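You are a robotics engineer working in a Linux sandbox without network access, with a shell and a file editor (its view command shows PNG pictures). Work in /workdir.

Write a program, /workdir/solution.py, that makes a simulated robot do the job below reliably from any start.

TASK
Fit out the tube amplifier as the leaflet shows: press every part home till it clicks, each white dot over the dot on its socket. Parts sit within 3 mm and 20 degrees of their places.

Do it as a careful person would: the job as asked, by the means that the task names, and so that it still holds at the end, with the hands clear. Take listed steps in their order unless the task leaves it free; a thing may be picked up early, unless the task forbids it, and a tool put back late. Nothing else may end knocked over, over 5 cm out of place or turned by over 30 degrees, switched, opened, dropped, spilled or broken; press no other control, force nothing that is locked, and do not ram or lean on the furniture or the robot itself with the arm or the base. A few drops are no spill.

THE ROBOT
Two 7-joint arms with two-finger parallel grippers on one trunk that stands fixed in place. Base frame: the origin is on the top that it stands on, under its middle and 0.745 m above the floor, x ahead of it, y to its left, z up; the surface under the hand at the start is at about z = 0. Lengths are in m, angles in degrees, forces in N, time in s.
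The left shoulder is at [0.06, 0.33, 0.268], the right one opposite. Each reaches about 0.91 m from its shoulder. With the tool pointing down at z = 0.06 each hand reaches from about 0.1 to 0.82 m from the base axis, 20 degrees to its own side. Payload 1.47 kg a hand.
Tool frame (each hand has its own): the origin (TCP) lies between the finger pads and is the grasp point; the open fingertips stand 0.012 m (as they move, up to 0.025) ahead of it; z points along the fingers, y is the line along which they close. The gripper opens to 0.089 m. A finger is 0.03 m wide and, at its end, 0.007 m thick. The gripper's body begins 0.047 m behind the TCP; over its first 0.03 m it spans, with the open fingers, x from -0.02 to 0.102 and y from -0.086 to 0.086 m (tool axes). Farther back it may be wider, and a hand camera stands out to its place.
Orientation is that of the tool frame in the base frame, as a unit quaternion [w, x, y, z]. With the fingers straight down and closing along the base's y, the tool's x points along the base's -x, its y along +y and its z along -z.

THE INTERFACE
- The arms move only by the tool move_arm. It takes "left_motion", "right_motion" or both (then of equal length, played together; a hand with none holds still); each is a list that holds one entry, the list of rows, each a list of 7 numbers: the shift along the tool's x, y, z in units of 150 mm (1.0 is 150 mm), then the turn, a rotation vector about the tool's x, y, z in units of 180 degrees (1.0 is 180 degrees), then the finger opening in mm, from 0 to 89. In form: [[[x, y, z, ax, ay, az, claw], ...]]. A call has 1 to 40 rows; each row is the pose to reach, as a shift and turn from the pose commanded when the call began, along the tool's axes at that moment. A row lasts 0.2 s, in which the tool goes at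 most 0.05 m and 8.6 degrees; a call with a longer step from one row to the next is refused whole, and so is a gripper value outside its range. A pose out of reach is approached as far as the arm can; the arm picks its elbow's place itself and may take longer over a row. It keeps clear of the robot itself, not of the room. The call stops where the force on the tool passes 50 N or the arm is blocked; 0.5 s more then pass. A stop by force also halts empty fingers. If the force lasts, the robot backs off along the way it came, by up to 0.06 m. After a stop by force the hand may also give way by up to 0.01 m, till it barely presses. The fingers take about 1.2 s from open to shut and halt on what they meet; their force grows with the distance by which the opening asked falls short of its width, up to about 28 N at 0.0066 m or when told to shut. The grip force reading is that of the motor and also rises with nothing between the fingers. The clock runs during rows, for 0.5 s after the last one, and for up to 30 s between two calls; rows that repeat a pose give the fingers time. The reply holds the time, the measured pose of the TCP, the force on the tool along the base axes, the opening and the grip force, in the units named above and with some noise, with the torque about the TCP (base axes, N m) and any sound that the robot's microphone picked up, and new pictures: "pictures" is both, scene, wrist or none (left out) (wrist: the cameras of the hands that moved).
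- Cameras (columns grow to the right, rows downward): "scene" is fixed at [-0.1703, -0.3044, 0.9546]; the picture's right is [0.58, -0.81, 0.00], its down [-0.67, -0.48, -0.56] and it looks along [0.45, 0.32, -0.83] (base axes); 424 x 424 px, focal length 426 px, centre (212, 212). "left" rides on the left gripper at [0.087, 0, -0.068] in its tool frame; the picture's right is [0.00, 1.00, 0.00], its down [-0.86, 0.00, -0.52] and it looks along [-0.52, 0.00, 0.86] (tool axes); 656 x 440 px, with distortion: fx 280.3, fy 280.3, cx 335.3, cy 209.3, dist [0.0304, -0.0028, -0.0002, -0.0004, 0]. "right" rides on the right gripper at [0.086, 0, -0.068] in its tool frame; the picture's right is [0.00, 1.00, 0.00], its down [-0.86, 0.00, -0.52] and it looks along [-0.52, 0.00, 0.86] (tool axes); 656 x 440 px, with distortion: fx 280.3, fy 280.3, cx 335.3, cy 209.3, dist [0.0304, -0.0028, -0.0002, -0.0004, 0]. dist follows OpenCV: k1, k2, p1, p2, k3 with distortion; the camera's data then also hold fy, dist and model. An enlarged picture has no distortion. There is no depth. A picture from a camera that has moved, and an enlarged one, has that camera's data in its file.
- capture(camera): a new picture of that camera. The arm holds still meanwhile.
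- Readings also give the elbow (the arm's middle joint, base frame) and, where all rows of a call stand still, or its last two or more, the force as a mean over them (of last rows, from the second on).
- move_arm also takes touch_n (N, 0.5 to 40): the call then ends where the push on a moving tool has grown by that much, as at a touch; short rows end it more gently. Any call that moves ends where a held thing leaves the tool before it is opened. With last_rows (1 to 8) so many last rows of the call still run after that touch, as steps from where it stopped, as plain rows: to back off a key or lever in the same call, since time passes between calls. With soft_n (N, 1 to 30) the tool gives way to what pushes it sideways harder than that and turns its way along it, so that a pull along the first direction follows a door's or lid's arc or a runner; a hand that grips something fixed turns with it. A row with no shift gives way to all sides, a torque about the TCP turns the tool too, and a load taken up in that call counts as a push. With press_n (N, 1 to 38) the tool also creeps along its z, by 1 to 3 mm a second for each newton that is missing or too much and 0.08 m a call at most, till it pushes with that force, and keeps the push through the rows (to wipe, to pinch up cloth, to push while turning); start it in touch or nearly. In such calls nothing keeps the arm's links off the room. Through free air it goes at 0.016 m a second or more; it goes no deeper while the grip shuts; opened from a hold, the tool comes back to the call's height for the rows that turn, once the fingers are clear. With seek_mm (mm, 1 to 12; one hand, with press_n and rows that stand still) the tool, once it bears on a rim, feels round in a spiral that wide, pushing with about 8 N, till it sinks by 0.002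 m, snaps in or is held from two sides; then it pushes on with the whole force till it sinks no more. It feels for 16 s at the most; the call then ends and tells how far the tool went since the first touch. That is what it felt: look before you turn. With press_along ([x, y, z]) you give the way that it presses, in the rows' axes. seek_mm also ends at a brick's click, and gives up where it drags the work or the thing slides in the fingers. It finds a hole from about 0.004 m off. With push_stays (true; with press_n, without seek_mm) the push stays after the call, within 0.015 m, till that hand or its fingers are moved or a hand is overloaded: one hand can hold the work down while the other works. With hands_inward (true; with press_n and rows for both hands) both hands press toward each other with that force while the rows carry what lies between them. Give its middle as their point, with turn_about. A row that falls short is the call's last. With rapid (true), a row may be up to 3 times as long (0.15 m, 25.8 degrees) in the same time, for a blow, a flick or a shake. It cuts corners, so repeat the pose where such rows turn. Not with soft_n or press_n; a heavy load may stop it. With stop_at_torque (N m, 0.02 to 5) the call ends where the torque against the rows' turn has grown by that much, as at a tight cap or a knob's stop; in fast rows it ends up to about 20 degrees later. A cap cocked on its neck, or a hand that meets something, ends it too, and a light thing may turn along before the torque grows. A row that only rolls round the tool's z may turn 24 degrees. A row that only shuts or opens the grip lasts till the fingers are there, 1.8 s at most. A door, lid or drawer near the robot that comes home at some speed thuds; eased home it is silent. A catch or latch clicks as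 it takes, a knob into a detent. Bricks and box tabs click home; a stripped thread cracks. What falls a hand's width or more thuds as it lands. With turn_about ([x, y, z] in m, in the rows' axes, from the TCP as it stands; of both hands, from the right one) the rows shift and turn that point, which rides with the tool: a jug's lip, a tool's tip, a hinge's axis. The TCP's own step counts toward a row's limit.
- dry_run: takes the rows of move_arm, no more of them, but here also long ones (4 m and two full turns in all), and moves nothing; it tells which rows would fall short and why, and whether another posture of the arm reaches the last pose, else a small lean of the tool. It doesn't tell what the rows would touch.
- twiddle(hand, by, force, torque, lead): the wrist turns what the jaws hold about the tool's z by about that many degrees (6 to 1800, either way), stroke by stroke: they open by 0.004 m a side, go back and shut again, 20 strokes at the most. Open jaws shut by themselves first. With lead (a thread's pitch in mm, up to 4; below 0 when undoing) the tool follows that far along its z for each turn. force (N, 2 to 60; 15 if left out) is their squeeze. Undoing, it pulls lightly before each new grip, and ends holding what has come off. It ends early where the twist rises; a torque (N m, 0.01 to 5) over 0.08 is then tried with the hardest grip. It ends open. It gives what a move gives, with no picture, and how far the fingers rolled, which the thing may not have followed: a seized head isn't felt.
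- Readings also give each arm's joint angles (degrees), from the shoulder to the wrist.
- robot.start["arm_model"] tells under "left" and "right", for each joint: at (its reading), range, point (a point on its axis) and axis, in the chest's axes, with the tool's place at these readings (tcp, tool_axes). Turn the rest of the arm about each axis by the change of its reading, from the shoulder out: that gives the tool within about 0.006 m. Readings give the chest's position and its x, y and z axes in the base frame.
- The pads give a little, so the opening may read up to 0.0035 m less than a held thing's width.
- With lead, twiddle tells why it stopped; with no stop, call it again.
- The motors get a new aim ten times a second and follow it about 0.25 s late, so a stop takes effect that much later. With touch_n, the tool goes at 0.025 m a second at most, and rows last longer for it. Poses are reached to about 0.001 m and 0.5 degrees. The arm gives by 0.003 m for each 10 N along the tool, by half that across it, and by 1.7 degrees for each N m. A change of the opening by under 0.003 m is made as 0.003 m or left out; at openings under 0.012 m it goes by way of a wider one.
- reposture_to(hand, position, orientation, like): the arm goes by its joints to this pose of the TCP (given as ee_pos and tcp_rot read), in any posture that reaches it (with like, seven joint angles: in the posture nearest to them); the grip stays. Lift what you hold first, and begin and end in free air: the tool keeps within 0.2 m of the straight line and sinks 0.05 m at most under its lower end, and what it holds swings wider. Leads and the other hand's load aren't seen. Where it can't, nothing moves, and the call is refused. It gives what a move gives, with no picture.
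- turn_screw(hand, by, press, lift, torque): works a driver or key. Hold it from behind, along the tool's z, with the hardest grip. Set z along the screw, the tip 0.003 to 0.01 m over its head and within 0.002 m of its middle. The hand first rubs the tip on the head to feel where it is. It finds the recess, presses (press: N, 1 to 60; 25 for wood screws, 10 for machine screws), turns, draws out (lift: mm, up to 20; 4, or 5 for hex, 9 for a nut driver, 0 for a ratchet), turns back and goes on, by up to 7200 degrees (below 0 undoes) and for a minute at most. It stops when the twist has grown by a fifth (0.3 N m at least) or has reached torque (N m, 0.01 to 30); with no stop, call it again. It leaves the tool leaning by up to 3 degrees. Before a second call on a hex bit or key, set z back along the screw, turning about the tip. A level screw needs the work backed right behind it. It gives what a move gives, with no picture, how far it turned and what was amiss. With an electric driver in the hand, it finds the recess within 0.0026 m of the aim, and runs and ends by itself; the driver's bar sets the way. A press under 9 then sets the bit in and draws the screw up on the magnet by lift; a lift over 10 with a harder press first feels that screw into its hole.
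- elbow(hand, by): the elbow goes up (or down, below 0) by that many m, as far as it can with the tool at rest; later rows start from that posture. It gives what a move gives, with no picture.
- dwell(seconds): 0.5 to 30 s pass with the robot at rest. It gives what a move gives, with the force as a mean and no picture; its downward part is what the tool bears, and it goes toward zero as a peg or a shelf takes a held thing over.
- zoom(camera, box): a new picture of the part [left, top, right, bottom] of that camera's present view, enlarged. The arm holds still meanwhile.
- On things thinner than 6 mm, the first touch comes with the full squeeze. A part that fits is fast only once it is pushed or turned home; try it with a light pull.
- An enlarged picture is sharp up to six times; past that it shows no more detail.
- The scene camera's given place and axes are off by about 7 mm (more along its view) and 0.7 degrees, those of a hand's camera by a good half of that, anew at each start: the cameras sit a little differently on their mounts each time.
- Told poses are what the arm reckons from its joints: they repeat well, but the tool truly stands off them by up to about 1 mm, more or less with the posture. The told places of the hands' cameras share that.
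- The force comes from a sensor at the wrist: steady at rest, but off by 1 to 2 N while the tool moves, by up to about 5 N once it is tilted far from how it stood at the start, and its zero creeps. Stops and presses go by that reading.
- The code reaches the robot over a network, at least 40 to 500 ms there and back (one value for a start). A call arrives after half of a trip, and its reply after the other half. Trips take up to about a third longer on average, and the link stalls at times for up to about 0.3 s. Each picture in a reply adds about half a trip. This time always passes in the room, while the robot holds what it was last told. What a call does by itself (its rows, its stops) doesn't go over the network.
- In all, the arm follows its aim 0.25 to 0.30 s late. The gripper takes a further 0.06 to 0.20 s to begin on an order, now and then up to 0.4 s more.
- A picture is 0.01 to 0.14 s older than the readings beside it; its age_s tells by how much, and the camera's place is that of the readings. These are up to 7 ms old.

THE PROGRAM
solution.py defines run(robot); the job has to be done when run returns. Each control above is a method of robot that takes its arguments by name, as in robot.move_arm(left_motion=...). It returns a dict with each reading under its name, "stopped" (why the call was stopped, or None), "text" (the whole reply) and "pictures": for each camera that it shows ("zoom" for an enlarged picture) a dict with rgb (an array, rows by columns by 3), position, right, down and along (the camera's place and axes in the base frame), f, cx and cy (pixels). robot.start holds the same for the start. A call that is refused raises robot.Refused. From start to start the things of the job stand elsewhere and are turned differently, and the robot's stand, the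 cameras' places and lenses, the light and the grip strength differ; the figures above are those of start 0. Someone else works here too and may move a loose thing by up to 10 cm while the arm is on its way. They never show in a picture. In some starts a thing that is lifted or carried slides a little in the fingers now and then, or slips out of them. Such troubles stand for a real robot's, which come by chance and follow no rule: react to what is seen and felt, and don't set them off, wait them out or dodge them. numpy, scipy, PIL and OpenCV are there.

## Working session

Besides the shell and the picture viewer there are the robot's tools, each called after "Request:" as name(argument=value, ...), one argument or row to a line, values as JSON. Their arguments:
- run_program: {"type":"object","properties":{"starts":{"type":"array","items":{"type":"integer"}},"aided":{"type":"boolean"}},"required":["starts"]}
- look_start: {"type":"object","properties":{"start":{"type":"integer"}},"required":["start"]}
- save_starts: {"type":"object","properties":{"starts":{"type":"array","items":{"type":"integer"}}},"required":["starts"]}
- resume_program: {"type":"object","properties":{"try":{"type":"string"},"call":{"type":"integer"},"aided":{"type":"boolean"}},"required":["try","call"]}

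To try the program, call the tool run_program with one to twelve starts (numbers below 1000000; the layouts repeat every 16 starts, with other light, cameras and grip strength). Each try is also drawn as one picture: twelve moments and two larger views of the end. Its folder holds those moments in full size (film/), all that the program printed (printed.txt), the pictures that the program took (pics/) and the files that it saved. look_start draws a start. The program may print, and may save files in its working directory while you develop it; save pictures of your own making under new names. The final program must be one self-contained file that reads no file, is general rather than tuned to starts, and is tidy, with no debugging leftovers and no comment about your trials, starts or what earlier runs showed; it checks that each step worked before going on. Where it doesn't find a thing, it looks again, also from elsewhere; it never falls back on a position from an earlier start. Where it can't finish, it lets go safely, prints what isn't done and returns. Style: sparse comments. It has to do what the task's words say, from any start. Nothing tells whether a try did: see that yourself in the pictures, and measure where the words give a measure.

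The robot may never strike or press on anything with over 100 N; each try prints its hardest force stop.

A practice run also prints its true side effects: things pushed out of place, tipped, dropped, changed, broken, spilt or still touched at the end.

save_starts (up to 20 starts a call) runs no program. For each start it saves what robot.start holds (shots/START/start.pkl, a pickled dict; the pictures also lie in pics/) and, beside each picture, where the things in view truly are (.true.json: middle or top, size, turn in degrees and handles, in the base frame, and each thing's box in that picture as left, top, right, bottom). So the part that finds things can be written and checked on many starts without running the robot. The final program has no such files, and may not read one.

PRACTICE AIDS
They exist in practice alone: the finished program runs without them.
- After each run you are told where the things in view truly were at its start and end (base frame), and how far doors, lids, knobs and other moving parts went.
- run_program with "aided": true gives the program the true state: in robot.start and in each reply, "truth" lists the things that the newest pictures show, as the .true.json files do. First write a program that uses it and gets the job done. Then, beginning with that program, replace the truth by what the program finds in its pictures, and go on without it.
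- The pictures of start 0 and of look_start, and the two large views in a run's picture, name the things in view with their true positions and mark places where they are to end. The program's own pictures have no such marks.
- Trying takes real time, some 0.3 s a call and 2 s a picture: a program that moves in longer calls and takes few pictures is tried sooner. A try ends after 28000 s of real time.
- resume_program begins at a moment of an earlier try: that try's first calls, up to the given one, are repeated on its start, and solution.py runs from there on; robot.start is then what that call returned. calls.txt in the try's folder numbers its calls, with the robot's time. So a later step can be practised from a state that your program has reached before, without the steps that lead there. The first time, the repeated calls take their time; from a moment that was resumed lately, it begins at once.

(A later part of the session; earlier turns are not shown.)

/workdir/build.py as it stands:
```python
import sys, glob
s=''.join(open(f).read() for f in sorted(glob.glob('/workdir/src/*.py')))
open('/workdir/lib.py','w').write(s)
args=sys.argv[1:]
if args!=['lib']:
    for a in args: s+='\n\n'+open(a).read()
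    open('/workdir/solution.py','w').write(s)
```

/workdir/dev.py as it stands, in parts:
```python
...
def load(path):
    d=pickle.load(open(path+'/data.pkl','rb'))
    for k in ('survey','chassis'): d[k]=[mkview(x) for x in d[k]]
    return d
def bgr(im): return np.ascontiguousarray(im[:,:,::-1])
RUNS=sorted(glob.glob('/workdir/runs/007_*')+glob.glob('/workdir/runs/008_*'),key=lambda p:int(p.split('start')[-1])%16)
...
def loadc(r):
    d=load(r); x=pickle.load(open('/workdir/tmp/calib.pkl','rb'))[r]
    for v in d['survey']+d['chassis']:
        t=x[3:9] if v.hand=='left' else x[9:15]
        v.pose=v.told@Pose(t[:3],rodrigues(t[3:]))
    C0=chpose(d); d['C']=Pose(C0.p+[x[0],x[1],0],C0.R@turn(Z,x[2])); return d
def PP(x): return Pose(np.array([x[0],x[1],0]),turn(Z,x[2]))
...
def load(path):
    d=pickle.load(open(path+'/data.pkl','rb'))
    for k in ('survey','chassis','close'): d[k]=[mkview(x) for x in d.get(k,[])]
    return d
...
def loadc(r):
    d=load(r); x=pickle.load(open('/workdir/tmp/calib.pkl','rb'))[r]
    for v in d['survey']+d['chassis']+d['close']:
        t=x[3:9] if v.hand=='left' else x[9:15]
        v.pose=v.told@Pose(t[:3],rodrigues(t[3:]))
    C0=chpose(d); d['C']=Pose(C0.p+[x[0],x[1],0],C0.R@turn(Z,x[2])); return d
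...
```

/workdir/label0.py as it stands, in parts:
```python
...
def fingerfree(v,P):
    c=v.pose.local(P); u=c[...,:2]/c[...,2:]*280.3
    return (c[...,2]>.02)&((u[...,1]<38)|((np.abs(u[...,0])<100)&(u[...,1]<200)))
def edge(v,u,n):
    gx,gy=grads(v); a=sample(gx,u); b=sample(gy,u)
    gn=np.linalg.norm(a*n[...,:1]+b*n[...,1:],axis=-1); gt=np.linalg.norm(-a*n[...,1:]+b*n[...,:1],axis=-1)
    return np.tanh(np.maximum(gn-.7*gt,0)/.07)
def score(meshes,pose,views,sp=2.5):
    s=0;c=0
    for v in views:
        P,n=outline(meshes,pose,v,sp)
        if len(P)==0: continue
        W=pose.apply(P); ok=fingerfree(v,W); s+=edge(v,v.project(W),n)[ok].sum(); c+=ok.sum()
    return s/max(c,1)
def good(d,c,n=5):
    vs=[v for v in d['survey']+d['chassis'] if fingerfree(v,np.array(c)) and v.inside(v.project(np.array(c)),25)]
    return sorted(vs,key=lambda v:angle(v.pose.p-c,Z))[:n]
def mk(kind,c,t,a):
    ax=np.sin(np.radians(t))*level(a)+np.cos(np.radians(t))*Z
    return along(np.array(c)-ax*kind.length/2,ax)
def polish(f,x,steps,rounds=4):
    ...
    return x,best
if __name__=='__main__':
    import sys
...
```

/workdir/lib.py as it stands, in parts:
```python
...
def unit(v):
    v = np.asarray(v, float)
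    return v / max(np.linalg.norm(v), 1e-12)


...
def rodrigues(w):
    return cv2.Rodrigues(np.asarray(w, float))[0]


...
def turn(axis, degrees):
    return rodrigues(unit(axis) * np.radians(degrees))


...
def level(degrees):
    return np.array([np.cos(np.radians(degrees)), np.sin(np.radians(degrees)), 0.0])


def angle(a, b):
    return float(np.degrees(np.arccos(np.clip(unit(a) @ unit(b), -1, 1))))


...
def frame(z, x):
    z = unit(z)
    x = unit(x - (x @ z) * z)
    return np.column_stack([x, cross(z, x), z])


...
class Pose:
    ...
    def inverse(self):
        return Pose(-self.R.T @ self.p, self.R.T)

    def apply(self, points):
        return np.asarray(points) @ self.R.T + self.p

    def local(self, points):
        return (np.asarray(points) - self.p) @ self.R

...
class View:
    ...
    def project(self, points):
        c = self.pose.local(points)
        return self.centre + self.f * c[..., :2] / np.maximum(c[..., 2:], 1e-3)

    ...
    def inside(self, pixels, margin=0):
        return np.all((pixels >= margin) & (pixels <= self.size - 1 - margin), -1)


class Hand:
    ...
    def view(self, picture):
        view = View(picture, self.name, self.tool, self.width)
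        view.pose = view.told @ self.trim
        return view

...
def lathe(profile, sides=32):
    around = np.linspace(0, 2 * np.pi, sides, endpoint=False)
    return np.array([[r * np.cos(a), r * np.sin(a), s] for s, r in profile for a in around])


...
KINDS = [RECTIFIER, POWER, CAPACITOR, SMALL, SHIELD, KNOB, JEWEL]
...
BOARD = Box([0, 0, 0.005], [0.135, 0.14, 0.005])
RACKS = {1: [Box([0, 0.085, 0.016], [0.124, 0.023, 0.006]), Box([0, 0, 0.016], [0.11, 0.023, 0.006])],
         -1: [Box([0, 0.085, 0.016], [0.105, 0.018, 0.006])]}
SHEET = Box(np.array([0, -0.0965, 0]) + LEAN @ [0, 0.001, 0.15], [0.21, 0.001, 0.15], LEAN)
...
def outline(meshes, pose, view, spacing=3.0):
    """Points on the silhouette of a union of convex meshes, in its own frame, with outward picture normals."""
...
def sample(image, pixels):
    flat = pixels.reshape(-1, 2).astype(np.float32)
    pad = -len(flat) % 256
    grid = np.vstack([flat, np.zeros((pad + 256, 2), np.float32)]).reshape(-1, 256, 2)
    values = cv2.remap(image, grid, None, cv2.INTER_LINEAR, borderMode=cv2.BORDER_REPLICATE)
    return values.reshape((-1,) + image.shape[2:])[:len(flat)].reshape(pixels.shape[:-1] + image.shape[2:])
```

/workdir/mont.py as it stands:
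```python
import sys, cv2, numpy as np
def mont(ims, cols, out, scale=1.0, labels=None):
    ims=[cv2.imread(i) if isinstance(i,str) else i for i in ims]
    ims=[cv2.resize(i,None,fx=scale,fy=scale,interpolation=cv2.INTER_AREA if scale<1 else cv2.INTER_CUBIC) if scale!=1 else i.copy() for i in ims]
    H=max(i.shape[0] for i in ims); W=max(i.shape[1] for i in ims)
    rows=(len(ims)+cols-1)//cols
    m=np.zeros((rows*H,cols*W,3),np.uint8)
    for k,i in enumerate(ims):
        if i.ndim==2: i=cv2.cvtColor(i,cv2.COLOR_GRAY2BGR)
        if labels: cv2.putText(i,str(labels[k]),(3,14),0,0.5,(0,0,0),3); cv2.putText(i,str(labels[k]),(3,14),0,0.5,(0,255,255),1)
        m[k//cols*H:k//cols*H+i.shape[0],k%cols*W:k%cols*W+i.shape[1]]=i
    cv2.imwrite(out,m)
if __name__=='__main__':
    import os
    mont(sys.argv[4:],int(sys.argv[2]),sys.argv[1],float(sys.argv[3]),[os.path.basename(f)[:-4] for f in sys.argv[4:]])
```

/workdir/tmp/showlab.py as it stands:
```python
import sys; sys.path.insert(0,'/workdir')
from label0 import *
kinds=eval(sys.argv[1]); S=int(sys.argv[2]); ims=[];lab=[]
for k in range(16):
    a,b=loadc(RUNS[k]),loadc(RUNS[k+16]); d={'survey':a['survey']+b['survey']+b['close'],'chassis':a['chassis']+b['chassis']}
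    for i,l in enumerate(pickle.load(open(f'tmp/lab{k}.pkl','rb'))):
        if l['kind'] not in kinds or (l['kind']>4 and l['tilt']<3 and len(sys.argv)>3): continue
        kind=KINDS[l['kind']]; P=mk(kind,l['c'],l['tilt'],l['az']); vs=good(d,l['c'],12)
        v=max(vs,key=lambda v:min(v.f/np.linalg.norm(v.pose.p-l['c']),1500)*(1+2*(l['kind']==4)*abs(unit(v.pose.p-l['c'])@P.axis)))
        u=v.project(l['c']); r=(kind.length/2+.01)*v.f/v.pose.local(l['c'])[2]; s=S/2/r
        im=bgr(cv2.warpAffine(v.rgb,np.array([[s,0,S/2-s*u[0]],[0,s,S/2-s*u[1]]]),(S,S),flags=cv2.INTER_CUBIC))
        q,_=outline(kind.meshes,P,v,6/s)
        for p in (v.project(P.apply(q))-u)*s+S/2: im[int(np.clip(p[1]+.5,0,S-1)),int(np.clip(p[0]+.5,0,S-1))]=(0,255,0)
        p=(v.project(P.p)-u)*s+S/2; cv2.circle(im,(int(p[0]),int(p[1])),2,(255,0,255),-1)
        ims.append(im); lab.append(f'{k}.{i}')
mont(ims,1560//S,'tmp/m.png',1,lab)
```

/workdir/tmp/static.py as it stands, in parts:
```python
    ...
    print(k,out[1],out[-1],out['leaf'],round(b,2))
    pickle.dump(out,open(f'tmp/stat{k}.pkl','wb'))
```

View /workdir/tmp/m.png

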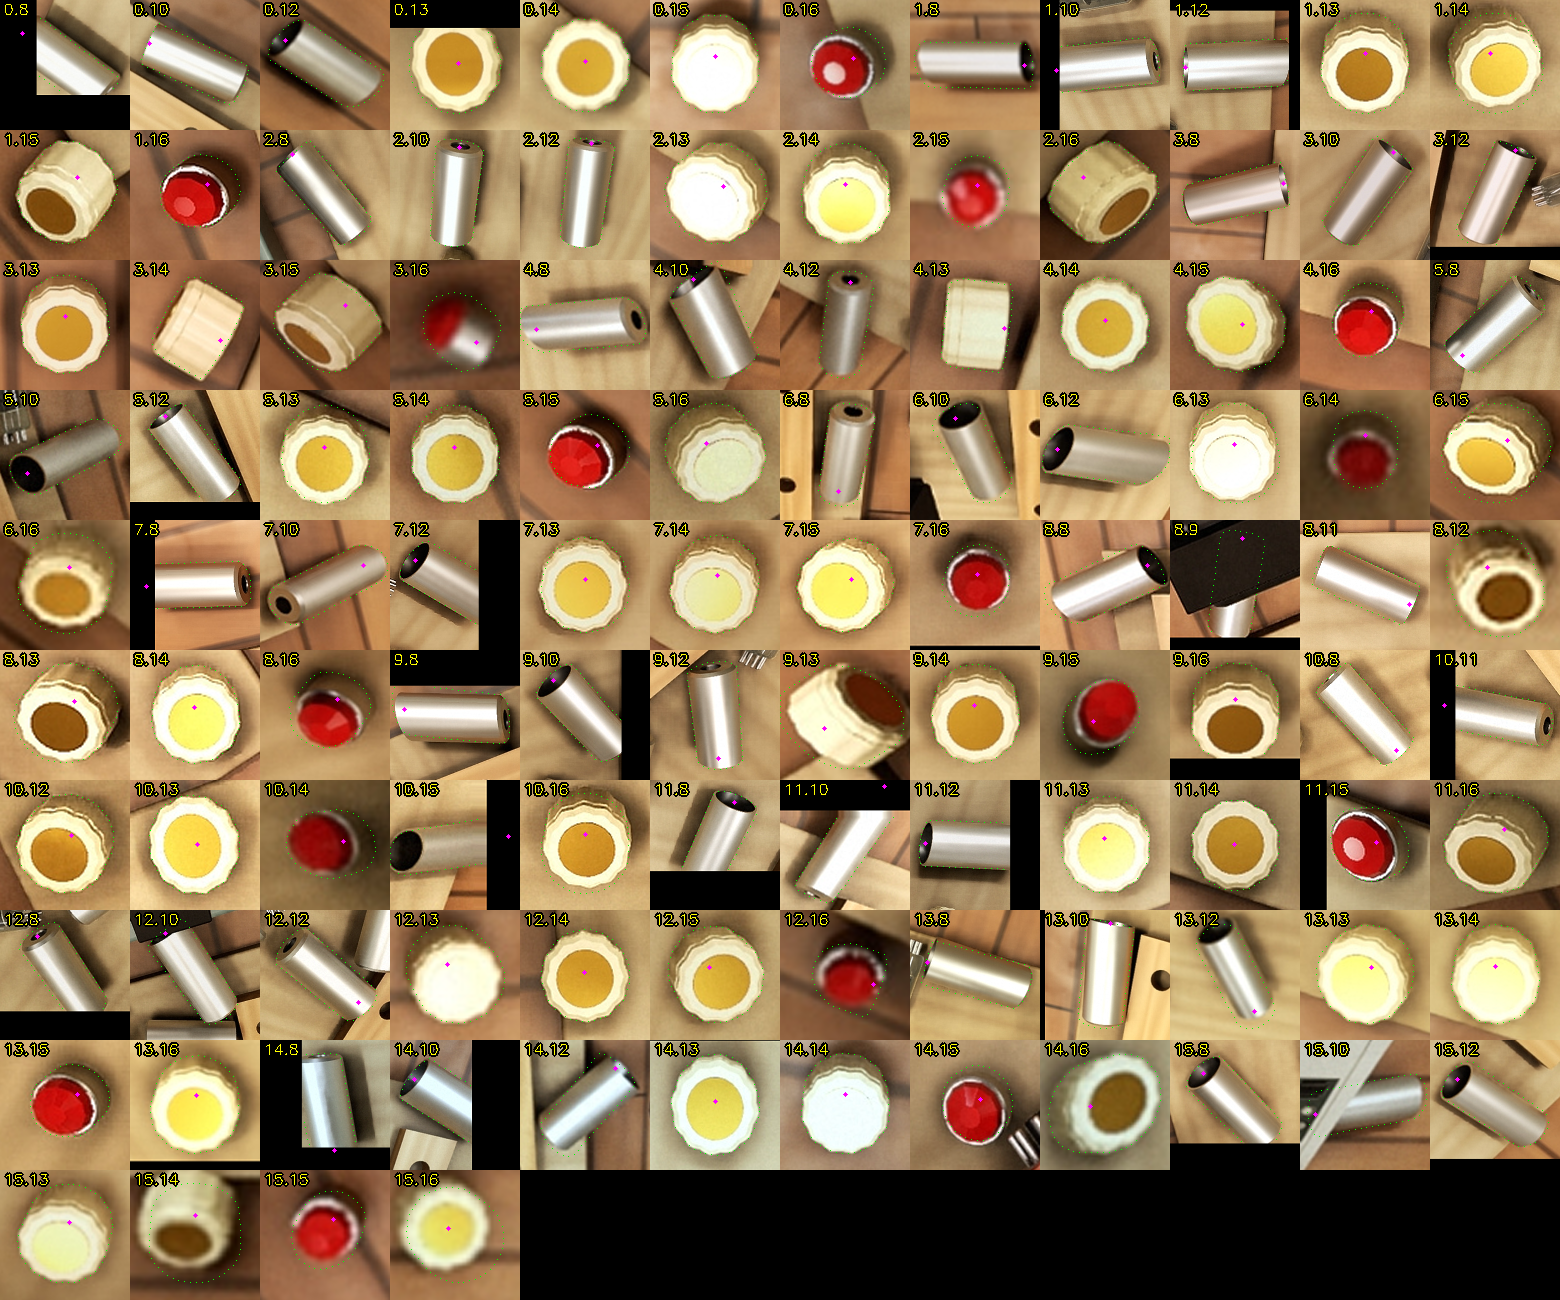

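```bash
cd /workdir && cat > tmp/fix.py <<'E'
import sys; sys.path.insert(0,'/workdir')
from label0 import *
ims=[];lab=[]
g=np.mgrid[-.017:.017:40j,-.017:.017:40j]; rr=np.hypot(*g)
for k in range(16):
    a,b=loadc(RUNS[k]),loadc(RUNS[k+16]); d={'survey':a['survey']+b['survey']+b['close'],'chassis':a['chassis']+b['chassis']}
    L=pickle.load(open(f'tmp/lab{k}.pkl','rb'))
    for i,l in enumerate(L):
        kind=KINDS[l['kind']]
        if l['kind']==4:
            P=mk(kind,l['c'],l['tilt'],l['az']); ends=[]
            for s,sg in ((0,-1),(.064,1)):
                c=P.apply([0,0,s]); vs=sorted(good(d,c,99),key=lambda v:-sg*unit(v.pose.p-c)@P.axis*min(v.f/np.linalg.norm(v.pose.p-c),1200))[:3]
                W=P.apply(np.stack([g[0],g[1],g[0]*0+s],-1)); ends.append(np.median([sample(v.rgb,v.project(W)) for v in vs],0))
            sc=[e.mean(-1)[(rr>.007)&(rr<.0105)].mean()-e.mean(-1)[rr<.004].mean() for e in ends]
            if sc[0]>sc[1]:
                l['az']+=180; ends=ends[::-1]; print('flip',k,i,l['tilt'],end='; ')
                if abs(l['tilt']-90)>3: print('!!!')
            ims.append(cv2.resize(bgr((255*(np.hstack(ends)/255)**.6).astype(np.uint8)),None,fx=1.6,fy=1.6)); lab.append(f'{k}.{i}')
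        if (k,i) in ((9,13),(15,14),(15,16),(14,16),(12,16),(1,15),(2,16),(3,15),(11,16),(5,16),(3,16)):
            vs=good(d,l['c'],10); c=np.array(l['true'])
            if (k,i)==(12,16): l['tilt']=0; c[2]=.009
            opts=[(l['tilt'],c[2])]+([(33,.014)] if (k,i)==(15,16) else [])
            best=None
            for t,z in opts:
              c[2]=z
              f=lambda x:score(kind.meshes,mk(kind,c+[x[0],x[1],0],t,x[2]),vs)-.002*(x[0]**2+x[1]**2)*1e6
              for az in (np.arange(0,360,45) if t>3 else [0]):
                p,s=polish(f,[0,0,az],[.002,.002,15],3)
                if best is None or s>best[0]: best=s,p,t,z
            s,p,t,z=best; c[2]=z; print('\n',k,i,t,l['az'],'->',p,round(s,2))
            if (k,i)!=(3,16): l.update(c=c+[p[0],p[1],0],az=p[2],tilt=t)
    pickle.dump(L,open(f'tmp/lab{k}.pkl','wb'))
mont(ims,12,'tmp/m2.png',1,lab)
E
python3 tmp/fix.py; python3 tmp/showlab.py "[5,6]" 128 x; python3 -c "
from mont import *
a=cv2.imread('tmp/m2.png'); b=cv2.imread('tmp/m.png'); cv2.imwrite('tmp/m.png',np.vstack([a[:,:1536],b[:,:1536]]))"
```

```text
flip 1 8 90; 
 1 15 34 182.0 -> [ -0.0005   0.     180.    ] 0.93
flip 2 8 91; flip 2 10 90; flip 2 12 90; 
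 2 16 33 182.5 -> [  0.   0. 180.] 0.92
flip 3 8 101; !!!
flip 3 10 90; 
 3 15 33 182.5 -> [  0.     0.   183.75] 0.88

 3 16 90 37.5 -> [ -0.0025  -0.0015 228.75  ] 0.8
flip 4 12 89; flip 5 10 109; !!!

 5 16 0 0.0 -> [-0.0005  0.      0.    ] 0.8
flip 7 12 90; 
 9 13 87 90.0 -> [ 0.0005  0.     90.    ] 0.87

 11 16 0 0.0 -> [0. 0. 0.] 0.77
flip 12 8 90; 
 12 16 0 95.0 -> [ 0.     -0.0015  0.    ] 0.73

 14 16 0 0.0 -> [0.     0.0005 0.    ] 0.71
flip 15 12 90; 
 15 14 33 204.0 -> [  0.001   -0.0005 187.5   ] 0.69

 15 16 0 0.0 -> [0. 0. 0.] 0.8
```

View /workdir/tmp/m.png

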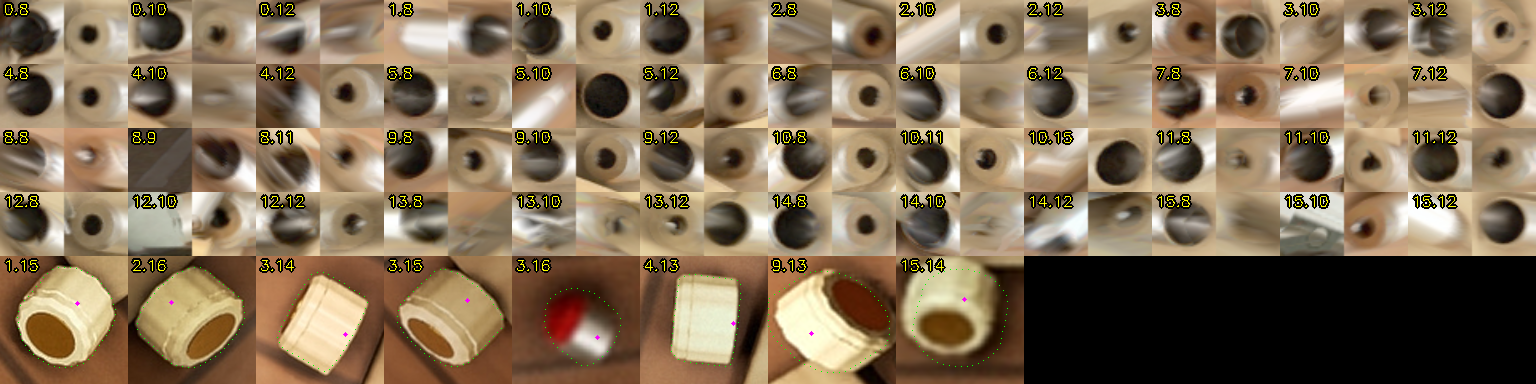

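```bash
cd /workdir && cat > tmp/fix2.py <<'E'
import sys; sys.path.insert(0,'/workdir')
from label0 import *
for k,i in ((1,8),(3,8),(3,10),(5,10),(7,12),(10,15),(13,12),(15,12)):
    L=pickle.load(open(f'tmp/lab{k}.pkl','rb')); L[i]['az']+=180; pickle.dump(L,open(f'tmp/lab{k}.pkl','wb'))
E
python3 tmp/fix2.py; cat > tmp/resid.py <<'E'
import sys; sys.path.insert(0,'/workdir')
from label0 import *
sh=np.stack(np.meshgrid(*[np.arange(-5,5.1,.5)]*2),-1).reshape(-1,2)
for n in map(int,sys.argv[1:]):
    d=loadc(RUNS[n]); L=pickle.load(open(f'tmp/lab{n%16}.pkl','rb')); out=[]
    for v in d['survey']+d['close']:
        U=[];N=[];K=[]
        for l in L:
            kind=KINDS[l['kind']]; P=mk(kind,l['c'],l['tilt'],l['az'])
            if not(fingerfree(v,l['c']) and v.inside(v.project(l['c']),10)) or angle(v.pose.p-l['c'],Z)>35: continue
            q,nn=outline(kind.meshes,P,v,4); U.append(v.project(P.apply(q))); N.append(nn); K.append(np.full(len(q),v.f/v.pose.local(l['c'])[2]/1000))
        if not U: continue
        U,N,K=map(np.concatenate,(U,N,K))
        s=edge(v,U[None]+sh[:,None]*K[None,:,None],N[None]).mean(1); b=sh[s.argmax()]
        out.append(f"{v.hand[0]}{'z' if v.f>400 else ''}{b[0]:.1f},{b[1]:.1f}")
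    print(RUNS[n][-7:],' '.join(out))
E
python3 tmp/resid.py 9 25 15 31 17 29
```

```text
start25 l-1.5,0.5 l0.0,1.0 l0.0,1.0 l-0.5,0.5 l0.0,0.0 l0.5,3.0 l-0.5,1.0 l0.0,0.5 l-0.5,1.0 r5.0,1.5 r4.0,1.5 r1.0,0.0 r1.5,-0.5 r1.5,0.0 r2.5,-1.5
start41 l-1.0,0.0 l0.5,0.0 l-0.5,0.0 l-0.5,0.0 l-1.0,-0.5 l-0.5,0.5 r1.5,1.5 r1.5,1.0 r0.5,0.5 r-0.5,1.5 l-1.5,-1.5 lz0.0,-1.0 l-1.0,-0.5 lz0.0,0.0 l0.0,-1.5 lz0.5,-1.0 l1.0,0.5 lz0.0,0.0 l-1.0,0.0 lz-1.0,-0.5 r0.5,-1.0 rz0.5,-0.5 r0.0,0.0 rz0.0,0.0 r-0.5,0.5 rz-0.5,0.0 r0.0,-0.5 rz0.0,-0.5 r0.5,0.5 rz0.0,0.0 r1.0,0.0 rz1.0,0.0
start31 l1.5,1.0 l1.0,-2.0 l1.0,-0.5 l0.0,0.5 l1.5,-0.5 l1.0,0.0 l-0.5,0.5 l-1.5,1.0 r-2.5,-3.0 r-2.0,-4.0 r-4.0,-5.0 r-4.0,-2.0 r-5.0,-1.5 r-2.5,0.0
start47 l1.0,-1.0 l0.5,-0.5 l0.0,-3.0 l0.5,-1.5 l0.5,-2.0 l0.5,0.5 r1.0,0.0 r1.5,-0.5 r-1.0,-1.0 r0.5,0.0 l0.0,0.5 lz0.0,0.0 l0.5,-0.5 lz1.0,-0.5 l0.0,-1.5 lz0.0,-1.0 l-1.0,0.5 lz0.0,-0.5 l-0.5,0.0 lz0.0,0.0 r0.0,-0.5 rz0.0,-0.5 r-0.5,0.5 rz0.0,0.0 r0.0,-1.0 rz0.0,-0.5 r1.0,0.5 rz-1.5,3.5
start33 l0.5,0.5 l0.5,1.0 l0.5,0.0 l0.5,1.0 l0.5,1.0 r2.0,1.5 r1.0,-0.5 r0.5,0.0 r-0.5,1.5 l1.0,1.5 lz0.5,1.0 l1.0,0.0 lz1.0,-0.5 l1.0,-0.5 lz1.5,0.5 l1.0,0.0 lz0.5,0.0 l0.0,1.0 lz0.5,0.5 r-0.5,-0.5 rz-0.5,0.0 r0.0,0.0 rz0.0,0.0 r-0.5,-1.5 rz-0.5,-1.5 r0.0,0.5 rz0.0,0.0 r0.5,0.0 rz-0.5,-0.5 r-0.5,0.0 rz-0.5,-0.5
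start45 l0.0,0.0 l1.0,-0.5 l0.0,1.0 l-1.0,-0.5 l0.0,1.0 l0.0,0.5 r3.5,-3.0 r1.5,-3.5 r1.0,-3.0 r1.5,-1.5 l0.5,-1.0 lz0.5,-0.5 l1.0,0.5 lz0.0,0.0 l0.0,0.0 lz0.0,0.0 l-0.5,-0.5 lz-1.0,-0.5 l-1.0,-1.5 lz-0.5,-1.0 l0.0,1.0 lz0.0,0.0 r1.5,0.0 rz0.0,-0.5 r-0.5,1.0 rz0.0,0.0 r-1.0,-1.5 rz-0.5,-0.5 r1.0,-1.0 rz0.0,0.0 r2.0,-1.0 rz1.0,-0.5 r1.0,-0.5 rz1.0,-0.5
```

```bash
cd /workdir
cat > refine.py <<'E'
from label0 import *
import sys
SOCK=[(x,.008,.017) for x in(-.108,-.056,0,.056,.108)]+[(x,-.044,.017) for x in(-.11,.11)]+[(x,-.04,.0113) for x in(-.055,0,.055)]
def parts(k): return [(KINDS[l['kind']],mk(KINDS[l['kind']],l['c'],l['tilt'],l['az'])) for l in pickle.load(open(f'tmp/lab{k}.pkl','rb'))]
def snap(v,W,N,coarse=5,rounds=(2.5,1.5,1.2)):
    """Refine the camera on edges at world points W with picture normals N."""
    if len(W)<25: return 0
    base=v.pose; K=v.f/base.local(W)[:,2]/1000; x=np.zeros(6); dist=np.median(base.local(W)[:,2])
    if coarse:
        sh=np.stack(np.meshgrid(*[np.arange(-coarse,coarse+.1,.5)]*2),-1).reshape(-1,2)
        s=edge(v,v.project(W)[None]+sh[:,None]*K[None,:,None],N[None]).mean(1)-.002*(sh**2).sum(1); b=sh[s.argmax()]/1000/dist
        x[3:5]=b[1],-b[0]
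    def put(x): v.pose=base@Pose(x[:3],rodrigues(x[3:]))
    for r in rounds:
        put(x); U=v.project(W); t=np.linspace(-r,r,11)[:,None]*np.maximum(K,1)[None]**.7
        e=edge(v,U[None]+t[...,None]*N[None],N[None])**3*np.hanning(13)[1:-1,None]; w=np.sqrt(e.max(0)); T=U+((e*t).sum(0)/(e.sum(0)+1e-3))[:,None]*N
        def f(x):
            put(x); return np.r_[w*((v.project(W)-T)*N).sum(1)/2.,x[:3]/.002,x[3:]/.008]
        x=least_squares(f,x,x_scale=1e-3,max_nfev=4).x
    put(x); return edge(v,v.project(W),N).mean()
def gather(v,things):
    W=[np.zeros((0,3))];N=[np.zeros((0,2))]
    for meshes,P,sp in things:
        if v.pose.local(P.apply(np.vstack(meshes)))[:,2].min()<.03: continue
        q,n=outline(meshes,P,v,sp*max(1,v.f/500)); w=P.apply(q); ok=fingerfree(v,w); W.append(w[ok]); N.append(n[ok])
    return np.vstack(W),np.vstack(N)
def socks(C): return [([lathe([(.054,r)])],C@Pose(np.array([x,y,0.])),4) for x,y,r in SOCK]
if __name__=='__main__':
  for k in map(int,sys.argv[1:]):
    D=[loadc(RUNS[k]),loadc(RUNS[k+16])]; PT=[(kd.meshes,P,3) for kd,P in parts(k)]
    for d in D:
        d['all']=d['survey']+d['chassis']+d['close']
        for v in d['all']: snap(v,*gather(v,PT+socks(d['C'])))
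    d={'survey':D[0]['survey']+D[1]['survey'],'chassis':[]}; old=pickle.load(open(f'tmp/stat{k}.pkl','rb')); out={}
    ly=round(D[0]['C'].p[1]/.05)*.05
    for side in (1,-1):
        cands=[old[side]]+[[x,ly+side*.305+dy,-90] for x in (.285,.335) for dy in (-.05,0,.05)]; res=[]
        for c in cands:
            vs=good(d,[c[0],c[1],0.01],4); f=lambda x:sum(score([b.corners],PP(x),vs,8) for b in [BOARD]+RACKS[side])
            g=max((f([c[0]+a,c[1]+b,-90+t]),[c[0]+a,c[1]+b,-90+t]) for a in (-.004,0,.004) for b in(-.004,0,.004) for t in (-2.5,0,2.5))
            res.append(polish(f,g[1],[.002,.002,1],2))
        x=max(res,key=lambda r:r[1])[0]; vs=good(d,[x[0],x[1],0.01],7)
        out[side],b=polish(lambda x:sum(score([b.corners],PP(x),vs,5) for b in [BOARD]+RACKS[side]),x,[.001,.001,.4],3); out[side,'s']=b/(1+len(RACKS[side]))
    res=[]
    for c in [old['leaf']]+[[x,ly+dy,-90] for x in (.545,.595) for dy in (-.05,0,.05)]:
        vs=good(d,[c[0]-.09,c[1],0.01],7); f=lambda x:score([SHEET.corners],PP(x),vs,8)
        g=max((f([c[0]+a,c[1]+b,-90]),[c[0]+a,c[1]+b,-90]) for a in (-.004,0,.004,.008) for b in(-.008,-.004,0,.004,.008))
        res.append(polish(f,g[1],[.002,.002,1],4))
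    out['leaf'],out['leaf','s']=max(res,key=lambda r:r[1])
    print(k,*[f"{np.round(out[s],3)} {out[s,'s']:.2f}" for s in (1,-1,'leaf')],flush=True)
    pickle.dump(out,open(f'tmp/stat{k}.pkl','wb'))
    ST=[([b.corners],PP(out[s]),12) for s in (1,-1) for b in [BOARD]+RACKS[s]]
    for r,d in zip((RUNS[k],RUNS[k+16]),D):
        for v in d['all']: snap(v,*gather(v,PT+socks(d['C'])+ST),0,(1.5,1.2))
        pickle.dump([(v.pose.p,v.pose.R) for v in d['all']],open(r+'/cams.pkl','wb'))
E
export OMP_NUM_THREADS=1; time (python3 refine.py 0 1 2 3 4 5 6 7 > tmp/a.txt & python3 refine.py 8 9 10 11 12 13 14 15 > tmp/b.txt; wait); cat tmp/a.txt tmp/b.txt
```

```text
0 [  0.334   0.454 -90.1  ] 0.82 [  0.335  -0.154 -90.1  ] 0.81 [  0.591   0.18  -91.   ] 0.98
1 [  0.335   0.455 -90.2  ] 0.78 [  0.334  -0.155 -90.   ] 0.86 [  0.594   0.15  -90.   ] 0.92
2 [  0.334   0.274 -88.1  ] 0.82 [  0.336  -0.354 -90.1  ] 0.81 [  0.594  -0.049 -90.25 ] 0.96
3 [  0.335   0.406 -89.9  ] 0.81 [  0.336  -0.222 -88.1  ] 0.89 [  0.593   0.1   -90.125] 0.97
4 [  0.279   0.403 -92.1  ] 0.82 [  0.285  -0.205 -90.1  ] 0.82 [  0.544   0.1   -90.375] 0.97
5 [  0.324   0.452 -91.6  ] 0.81 [  0.334  -0.15  -88.4  ] 0.85 [  0.595   0.151 -90.   ] 0.98
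6 [  0.277   0.365 -93.1  ] 0.80 [  0.335  -0.254 -90.2  ] 0.84 [  0.599  -0.001 -91.   ] 0.95
7 [  0.285   0.306 -89.7  ] 0.83 [  0.285  -0.305 -90.1  ] 0.82 [  0.552   0.    -90.   ] 0.84
8 [  0.284   0.26  -92.1  ] 0.79 [  0.288  -0.354 -89.7  ] 0.86 [  0.544  -0.05  -90.   ] 0.92
9 [  0.334   0.454 -89.9  ] 0.85 [  0.335  -0.159 -90.2  ] 0.88 [  0.595   0.151 -89.875] 0.99
10 [  0.285   0.305 -89.9  ] 0.85 [  0.285  -0.305 -89.9  ] 0.82 [  0.544  -0.    -90.   ] 0.94
11 [  0.285   0.405 -90.2  ] 0.84 [  0.285  -0.196 -92.5  ] 0.85 [  0.552   0.108 -89.25 ] 0.98
12 [  0.285   0.405 -89.8  ] 0.81 [  0.285  -0.204 -90.1  ] 0.82 [  0.552   0.099 -89.   ] 0.95
13 [  0.334   0.405 -90.   ] 0.81 [  0.334  -0.209 -91.   ] 0.80 [  0.604   0.108 -90.375] 0.99
14 [  0.335   0.355 -89.9  ] 0.81 [  0.335  -0.254 -90.   ] 0.86 [  0.602   0.034 -89.   ] 0.96
15 [  0.335   0.255 -90.1  ] 0.82 [  0.335  -0.355 -90.1  ] 0.76 [  0.594  -0.051 -90.5  ] 0.93
real	0m38.647s
user	1m14.778s
sys	0m1.218s
```

```bash
cd /workdir
cat > src/c_shapes.py <<'E'


# ---------------------------------------------------------------- shapes

ROOM, BOARD, RACK, DECK, COIL, SHEET, SOCKET, FINGER = range(8)


def lathe(profile, sides=32):
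    around = np.linspace(0, 2 * np.pi, sides, endpoint=False)
    return np.array([[r * np.cos(a), r * np.sin(a), s] for s, r in profile for a in around])


class Turned:
    """A round body made of convex pieces, each a list of (height over the foot, radius) in mm."""

    def __init__(self, label, *pieces, at=(0, 0)):
        self.label, self.at = label, np.array([*at, 0.0])
        pieces = [np.array(piece, float) / 1000 for piece in pieces]
        self.meshes = [lathe(piece) + self.at for piece in pieces]
        self.profile = np.vstack(pieces)
        self.length, self.radius = self.profile.max(0)

    def radius_at(self, s):
        return np.interp(s, *self.profile.T)

    def distance(self, points):
        s, r = points[..., 2], np.hypot(points[..., 0] - self.at[0], points[..., 1] - self.at[1])
        radial, axial = r - self.radius_at(s), np.maximum(self.profile[0, 0] - s, s - self.length)
        return np.hypot(np.maximum(radial, 0), np.maximum(axial, 0)) + np.minimum(np.maximum(radial, axial), 0)


class Box:
    def __init__(self, label, middle, half, R=np.eye(3)):
        self.label, self.pose, self.half = label, Pose(np.array(middle, float), R), np.array(half, float)
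        self.meshes = [self.pose.apply(np.array(list(itertools.product((-1, 1), repeat=3))) * self.half)]

    def distance(self, points):
        d = np.abs(self.pose.local(points)) - self.half
        return np.linalg.norm(np.maximum(d, 0), axis=-1) + np.minimum(d.max(-1), 0)


class Kind(Turned):
    """A sort of part. Gripped from above, the fingertips reach down to `reach`; from the side, to one of `waists`."""

    def __init__(self, label, name, *pieces, reach, waists=(), dot=None):
        super().__init__(label, *pieces)
        self.name, self.reach, self.waists, self.dot = name, reach, waists, dot


RECTIFIER = Kind(8, "rectifier tube", [(0, 9.3), (10, 9.3)], [(10, 15.5), (28, 15.5)],
                 [(28, 14), (60, 19), (65, 19.4), (70, 19), (89, 12.3)], [(89, 12.3), (100, 10.5), (106, 3.5)],
                 reach=0.057, waists=(0.024, 0.016, 0.034), dot=0.020)
POWER = Kind(9, "power tube", [(0, 9.3), (10, 9.3)], [(10, 15.5), (30, 15.5)],
             [(30, 14.2), (83, 14.2), (89, 11.7), (93, 7.2), (95, 2)],
             reach=0.060, waists=(0.024, 0.016, 0.032, 0.048), dot=0.020)
CAPACITOR = Kind(10, "capacitor", [(0, 9.3), (10, 9.3)], [(10, 15.5), (22, 16), (69.5, 16), (71, 14.5)],
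                 reach=0.050, waists=(0.028, 0.020, 0.012, 0.036), dot=0.016)
SMALL = Kind(11, "small tube", [(0, 6.7), (8.5, 6.7)], [(8.5, 9.3), (10, 10.4), (45.5, 10.4), (53, 5.5), (57, 1)],
             reach=0.031, waists=(0.012, 0.007, 0.017))
SHIELD = Kind(12, "shield", [(0, 14), (62, 14), (64, 12)], reach=0.040, waists=(0.020, 0.012, 0.004, 0.028))
KNOB = Kind(13, "knob", [(0, 12.3), (14, 12.3), (17, 10.5)], reach=0.003)
JEWEL = Kind(14, "pilot jewel", [(0, 9.5), (10, 9.5), (15, 7.3), (18, 4)], reach=0.003)
KINDS = [RECTIFIER, POWER, CAPACITOR, SMALL, SHIELD, KNOB, JEWEL]

OCTAL = [(x, 0.008) for x in (0, 0.056, -0.056, 0.108, -0.108)] + [(0.110, -0.044), (-0.110, -0.044)]
NOVAL = [(x, -0.040) for x in (0, 0.055, -0.055)]
SHAFTS = [(x, -0.082) for x in (0, 0.055, -0.055)]
LAMP = [(0.110, -0.085)]

CHASSIS = ([Box(DECK, [0, 0, 0.021], [0.135, 0.105, 0.021])]
           + [Turned(SOCKET, [(42, 17), (54, 17)], at=at) for at in OCTAL]
           + [Turned(SOCKET, [(42, 11.3), (54, 11.3)], at=at) for at in NOVAL]
           + [Turned(SOCKET, [(42, 6.4), (45, 6.4)], [(45, 3), (58, 3)], at=at) for at in SHAFTS]
           + [Turned(SOCKET, [(42, 9), (45, 9)], [(45, 5), (54, 5)], at=at) for at in LAMP]
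           + [Box(COIL, [x, 0.072, 0.042 + high - 0.004 * bell], [wide - 0.007 * bell, 0.017 + 0.01 * bell, high - 0.004 * bell])
              for x, wide, high in ((-0.091, 0.031, 0.029), (0, 0.038, 0.038), (0.091, 0.031, 0.029)) for bell in (0, 1)])
PLANK = Box(BOARD, [0, 0, 0.005], [0.135, 0.14, 0.005])
TUBE_BOARD = [PLANK, Box(RACK, [0, 0.085, 0.016], [0.124, 0.023, 0.006]), Box(RACK, [0, 0, 0.016], [0.11, 0.023, 0.006])]
SMALL_BOARD = [PLANK, Box(RACK, [0, 0.085, 0.016], [0.105, 0.018, 0.006])]
LEAN = turn(X, -28)
LEAFLET = [Box(SHEET, np.array([0, -0.0965, 0]) + LEAN @ [0, 0.001, 0.15], [0.21, 0.001, 0.15], LEAN)]


def fingertip(opening):
    """How far the fingertips stand ahead of the TCP; they swing on links."""
    return np.sqrt(0.055 ** 2 - (opening / 2 - 0.009) ** 2) - 0.030


def gripper(opening):
    """Convex pieces in the tool frame: three for each finger, then body, wrist, plug and camera."""
    def prism(corners, back, front):
        return np.array([[x, y, z] for x in (back, front) for y, z in corners])

    def block(back, front, half, near, far):
        return prism([(-half, near), (half, near), (half, far), (-half, far)], back, front)

    h, t = opening / 2, fingertip(opening)
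    finger = [prism([(h, t), (h + 0.007, t), (h + 0.011, t - 0.036), (h, t - 0.036)], -0.015, 0.015),
              prism([(h + 0.001, t - 0.036), (h + 0.012, t - 0.036), (h + 0.034, t - 0.056), (h + 0.004, t - 0.052)], -0.014, 0.014),
              prism([(h + 0.004, t - 0.05), (h + 0.034, t - 0.056), (h + 0.043, t - 0.072), (0.045, -0.1), (0.014, -0.076)], -0.012, 0.012)]
    body = np.vstack([block(-0.022, 0.022, 0.036, -0.047, -0.06), block(-0.037, 0.037, 0.052, -0.1, -0.14)])
    wrist = lathe([(-0.14, 0.04), (-0.27, 0.05)], 12)
    return finger + [piece * [1, -1, 1] for piece in finger] + [
        body, wrist, block(-0.056, -0.03, 0.014, -0.08, -0.12), block(0.06, 0.102, 0.023, -0.056, -0.105)]


def along(foot, axis):
    axis = unit(axis)
    return Pose(np.asarray(foot, float), frame(axis, X if abs(axis[0]) < 0.8 else Y))


def outline(meshes, pose, view, spacing=3.0):
    """Points on the silhouette of a union of convex meshes, in its own frame, with outward picture normals."""
    hulls = []
    for mesh in meshes:
        pixels = view.project(pose.apply(mesh))
        order = cv2.convexHull(pixels.astype(np.float32), clockwise=False, returnPoints=False).ravel()
        hulls.append((mesh[order], pixels[order]))
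    points, normals = [], []
    for i, (corners, pixels) in enumerate(hulls):
        edges = np.roll(pixels, -1, 0) - pixels
        lengths = np.linalg.norm(edges, axis=1) + 1e-9
        ends = np.cumsum(lengths)
        marks = np.arange(spacing / 2, ends[-1], max(spacing, ends[-1] / 150))
        k = np.searchsorted(ends, marks)
        t = 1 - (ends[k] - marks) / lengths[k]
        at = pixels[k] + t[:, None] * edges[k]
        free = view.inside(at, 2)
        for j, (_, other) in enumerate(hulls):
            if j != i:
                side = np.roll(other, -1, 0) - other
                side = side / (np.linalg.norm(side, axis=1, keepdims=True) + 1e-9)
                d = at[:, None] - other
                free &= (d[..., 0] * side[:, 1] - d[..., 1] * side[:, 0]).max(1) > 1.0
        points.append((corners[k] + t[:, None] * (np.roll(corners, -1, 0) - corners)[k])[free])
        normals.append((edges[k, ::-1] * [1, -1] / lengths[k, None])[free])
    return np.vstack(points), np.vstack(normals)


def sample(image, pixels):
    flat = pixels.reshape(-1, 2).astype(np.float32)
    pad = -len(flat) % 256
    grid = np.vstack([flat, np.zeros((pad + 256, 2), np.float32)]).reshape(-1, 256, 2)
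    values = cv2.remap(image, grid, None, cv2.INTER_LINEAR, borderMode=cv2.BORDER_REPLICATE)
    return values.reshape((-1,) + image.shape[2:])[:len(flat)].reshape(pixels.shape[:-1] + image.shape[2:])
E
python3 build.py lib
cat > raster.py <<'E'
"""ids: 0..7 classes, 16+i part instance i, 255 ignore"""
from dev import *
from scipy.spatial import ConvexHull
_EQ={}
def planes(m):
    k=m.tobytes()
    if k not in _EQ:
        if len(_EQ)>3000: _EQ.clear()
        e=ConvexHull(m).equations; _EQ[k]=e[np.unique(np.round(e,5),axis=0,return_index=True)[1]].astype(np.float32)
    return _EQ[k]
def cast(v,pose,m,D):
    W,H=v.size; c=v.pose.local(pose.apply(m))
    if c[:,2].max()<.01: return None
    if c[:,2].min()>.01:
        u=v.centre+v.f*c[:,:2]/c[:,2:]; x0,y0=np.clip(np.floor(u.min(0)),0,v.size).astype(int); x1,y1=np.clip(np.ceil(u.max(0))+1,0,v.size).astype(int)
        if x1<=x0 or y1<=y0: return None
    else: x0,y0,x1,y1=0,0,W,H
    e=planes(m); rel=pose.inverse()@v.pose; n=(e[:,:3]@rel.R).astype(np.float32); off=(e[:,:3]@rel.p+e[:,3]).astype(np.float32)
    d=D[y0:y1,x0:x1]; lo=np.full(d.shape[:2],.005,np.float32); hi=np.full(d.shape[:2],9,np.float32)
    with np.errstate(all='ignore'):
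        for a,b in zip(n,off):
            den=d[...,0]*a[0]+d[...,1]*a[1]+a[2]; t=-b/den
            lo=np.where(den<0,np.maximum(lo,t),lo); hi=np.where(den>0,np.minimum(hi,t),hi)
    return (slice(y0,y1),slice(x0,x1)),np.where(lo<hi,lo,np.inf)
WEDGE=np.vstack([LEAFLET[0].meshes[0]+[0,.003,0],[[x,.1,0] for x in(-.21,.21)]])
ARM=lathe([(-.26,.06),(-.36,.07)],12)
def raster(v,fixtures,parts,hands):
    """fixtures [(shapes,pose)], parts [(kind,pose)], hands [(tool,opening,own)]"""
    W,H=v.size; D=((np.stack(np.meshgrid(np.arange(W),np.arange(H)),-1)-v.centre)/v.f).astype(np.float32)
    z=np.full((H,W),np.inf,np.float32); ids=np.zeros((H,W),np.uint8); rough=np.zeros((H,W),np.uint8)
    def draw(pose,m,i,r=0):
        h=cast(v,pose,m,D)
        if h is None: return
        s,t=h; k=t<z[s]; z[s][k]=t[k]; ids[s][k]=i; rough[s][k]=r
    for shapes,P in fixtures:
        for s in shapes:
            for m in s.meshes: draw(P,m,s.label,1 if s.label==COIL else 0)
        if shapes is LEAFLET: draw(P,WEDGE,255)
    for i,(kind,P) in enumerate(parts):
        for m in kind.meshes: draw(P,m,16+i)
    for tool,w,own in hands:
        for j,m in enumerate(gripper(w)):
            if own and j>6: break
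            draw(tool,m,FINGER if j<6 else 255,0 if j in(0,3) else 2 if own else 3)
        if not own: draw(tool,ARM,255,3)
    k=v.f/280
    for r,n in((1,1.6*k),(2,11*k),(3,7*k)):
        m=(rough==r).astype(np.uint8); ker=cv2.getStructuringElement(cv2.MORPH_ELLIPSE,(2*int(n)+1,)*2)
        band=cv2.dilate(m,ker)>cv2.erode(m,ker)
        ids[band&~((rough==0)&(ids==FINGER))&~((r==1)&(ids>=16))]=255
    ends=np.array([np.r_[kind.label,v.project(P.p),v.project(P.apply([0,0,kind.length])),v.pose.local(P.apply([0,0,kind.length/2]))[2]/v.f*1000] for kind,P in parts]).reshape(-1,6)
    return ids,ends
PAL=np.array([[0,0,0],[0,120,120],[0,200,255],[0,160,0],[120,0,120],[200,200,200],[255,255,0],[255,120,0],[0,0,200],[255,0,255],[255,0,0],[0,255,0],[0,255,255],[128,128,255],[0,0,255],[60,60,60]],np.uint8)
def paint(rgb,ids,ends):
    lut=np.full(256,15); lut[:8]=range(8); lut[16:16+len(ends)]=ends[:,0]; c=lut[ids]
    e=(cv2.morphologyEx(ids,cv2.MORPH_GRADIENT,np.ones((2,2)))>0)
    im=(bgr(rgb)*.75+PAL[c]*.25).astype(np.uint8); im[c==15]=im[c==15]//2+60; return im
def layout(k):
    S=pickle.load(open(f'/workdir/tmp/stat{k}.pkl','rb')); parts=[]
    for l in pickle.load(open(f'/workdir/tmp/lab{k}.pkl','rb')):
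        kind=KINDS[l['kind']]; ax=np.sin(np.radians(l['tilt']))*level(l['az'])+np.cos(np.radians(l['tilt']))*Z
        parts.append((kind,along(l['c']-ax*kind.length/2,ax)))
    return [(TUBE_BOARD,PP(S[1])),(SMALL_BOARD,PP(S[-1])),(LEAFLET,PP(S['leaf']))],parts
def shrink(v,k):
    w,h=(v.size*k).astype(int); v.rgb=cv2.resize(v.rgb[:int(h/k),:int(w/k)],(w,h),interpolation=cv2.INTER_AREA); v.centre=(v.centre+.5)*k-.5; v.f*=k; v.size=np.array([w,h])
def store(name,items):
    os.makedirs('/workdir/ds',exist_ok=True); meta=[]; at=0
    with open(f'/workdir/ds/{name}.bin','wb') as f:
        for rgb,ids,ends,scale in items:
            a=np.dstack([rgb,ids]); f.write(a.tobytes())
            vis=np.bincount(ids.ravel(),minlength=256); so=np.argwhere(ids==SOCKET)[::40,::-1].astype(np.int16)
            meta.append(dict(at=at,shape=a.shape,ends=ends,vis=vis[16:16+len(ends)],scale=scale,sock=so)); at+=a.size
    pickle.dump(meta,open(f'/workdir/ds/{name}.pkl','wb'))
import os
if __name__=='__main__':
    import sys
    for n in map(int,sys.argv[1:]):
        d=loadc(RUNS[n]); fx,parts=layout(n%16); items=[]; V=d['survey']+d['chassis']+d['close']
        for v,c in zip(V,pickle.load(open(RUNS[n]+'/cams.pkl','rb'))):
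            own=Pose(*c)@v.pose.inverse()@v.tool; v.pose=Pose(*c)
            if v.f>700: shrink(v,.5)
            ids,ends=raster(v,fx+[(CHASSIS,d['C'])],parts,[(own,v.opening,True)])
            items.append((v.rgb,ids,ends,(v.pose.p[2]-.03)/v.f*1000))
        store(f'a{n}',items)
        if n==16: mont([paint(*items[i][:3]) for i in (0,1,2,8,10,12,16,17,30)],3,'tmp/m.png',.8)
E
export OMP_NUM_THREADS=1; time python3 raster.py 16
```

```text
real	0m4.247s
user	0m4.015s
sys	0m0.159s
```

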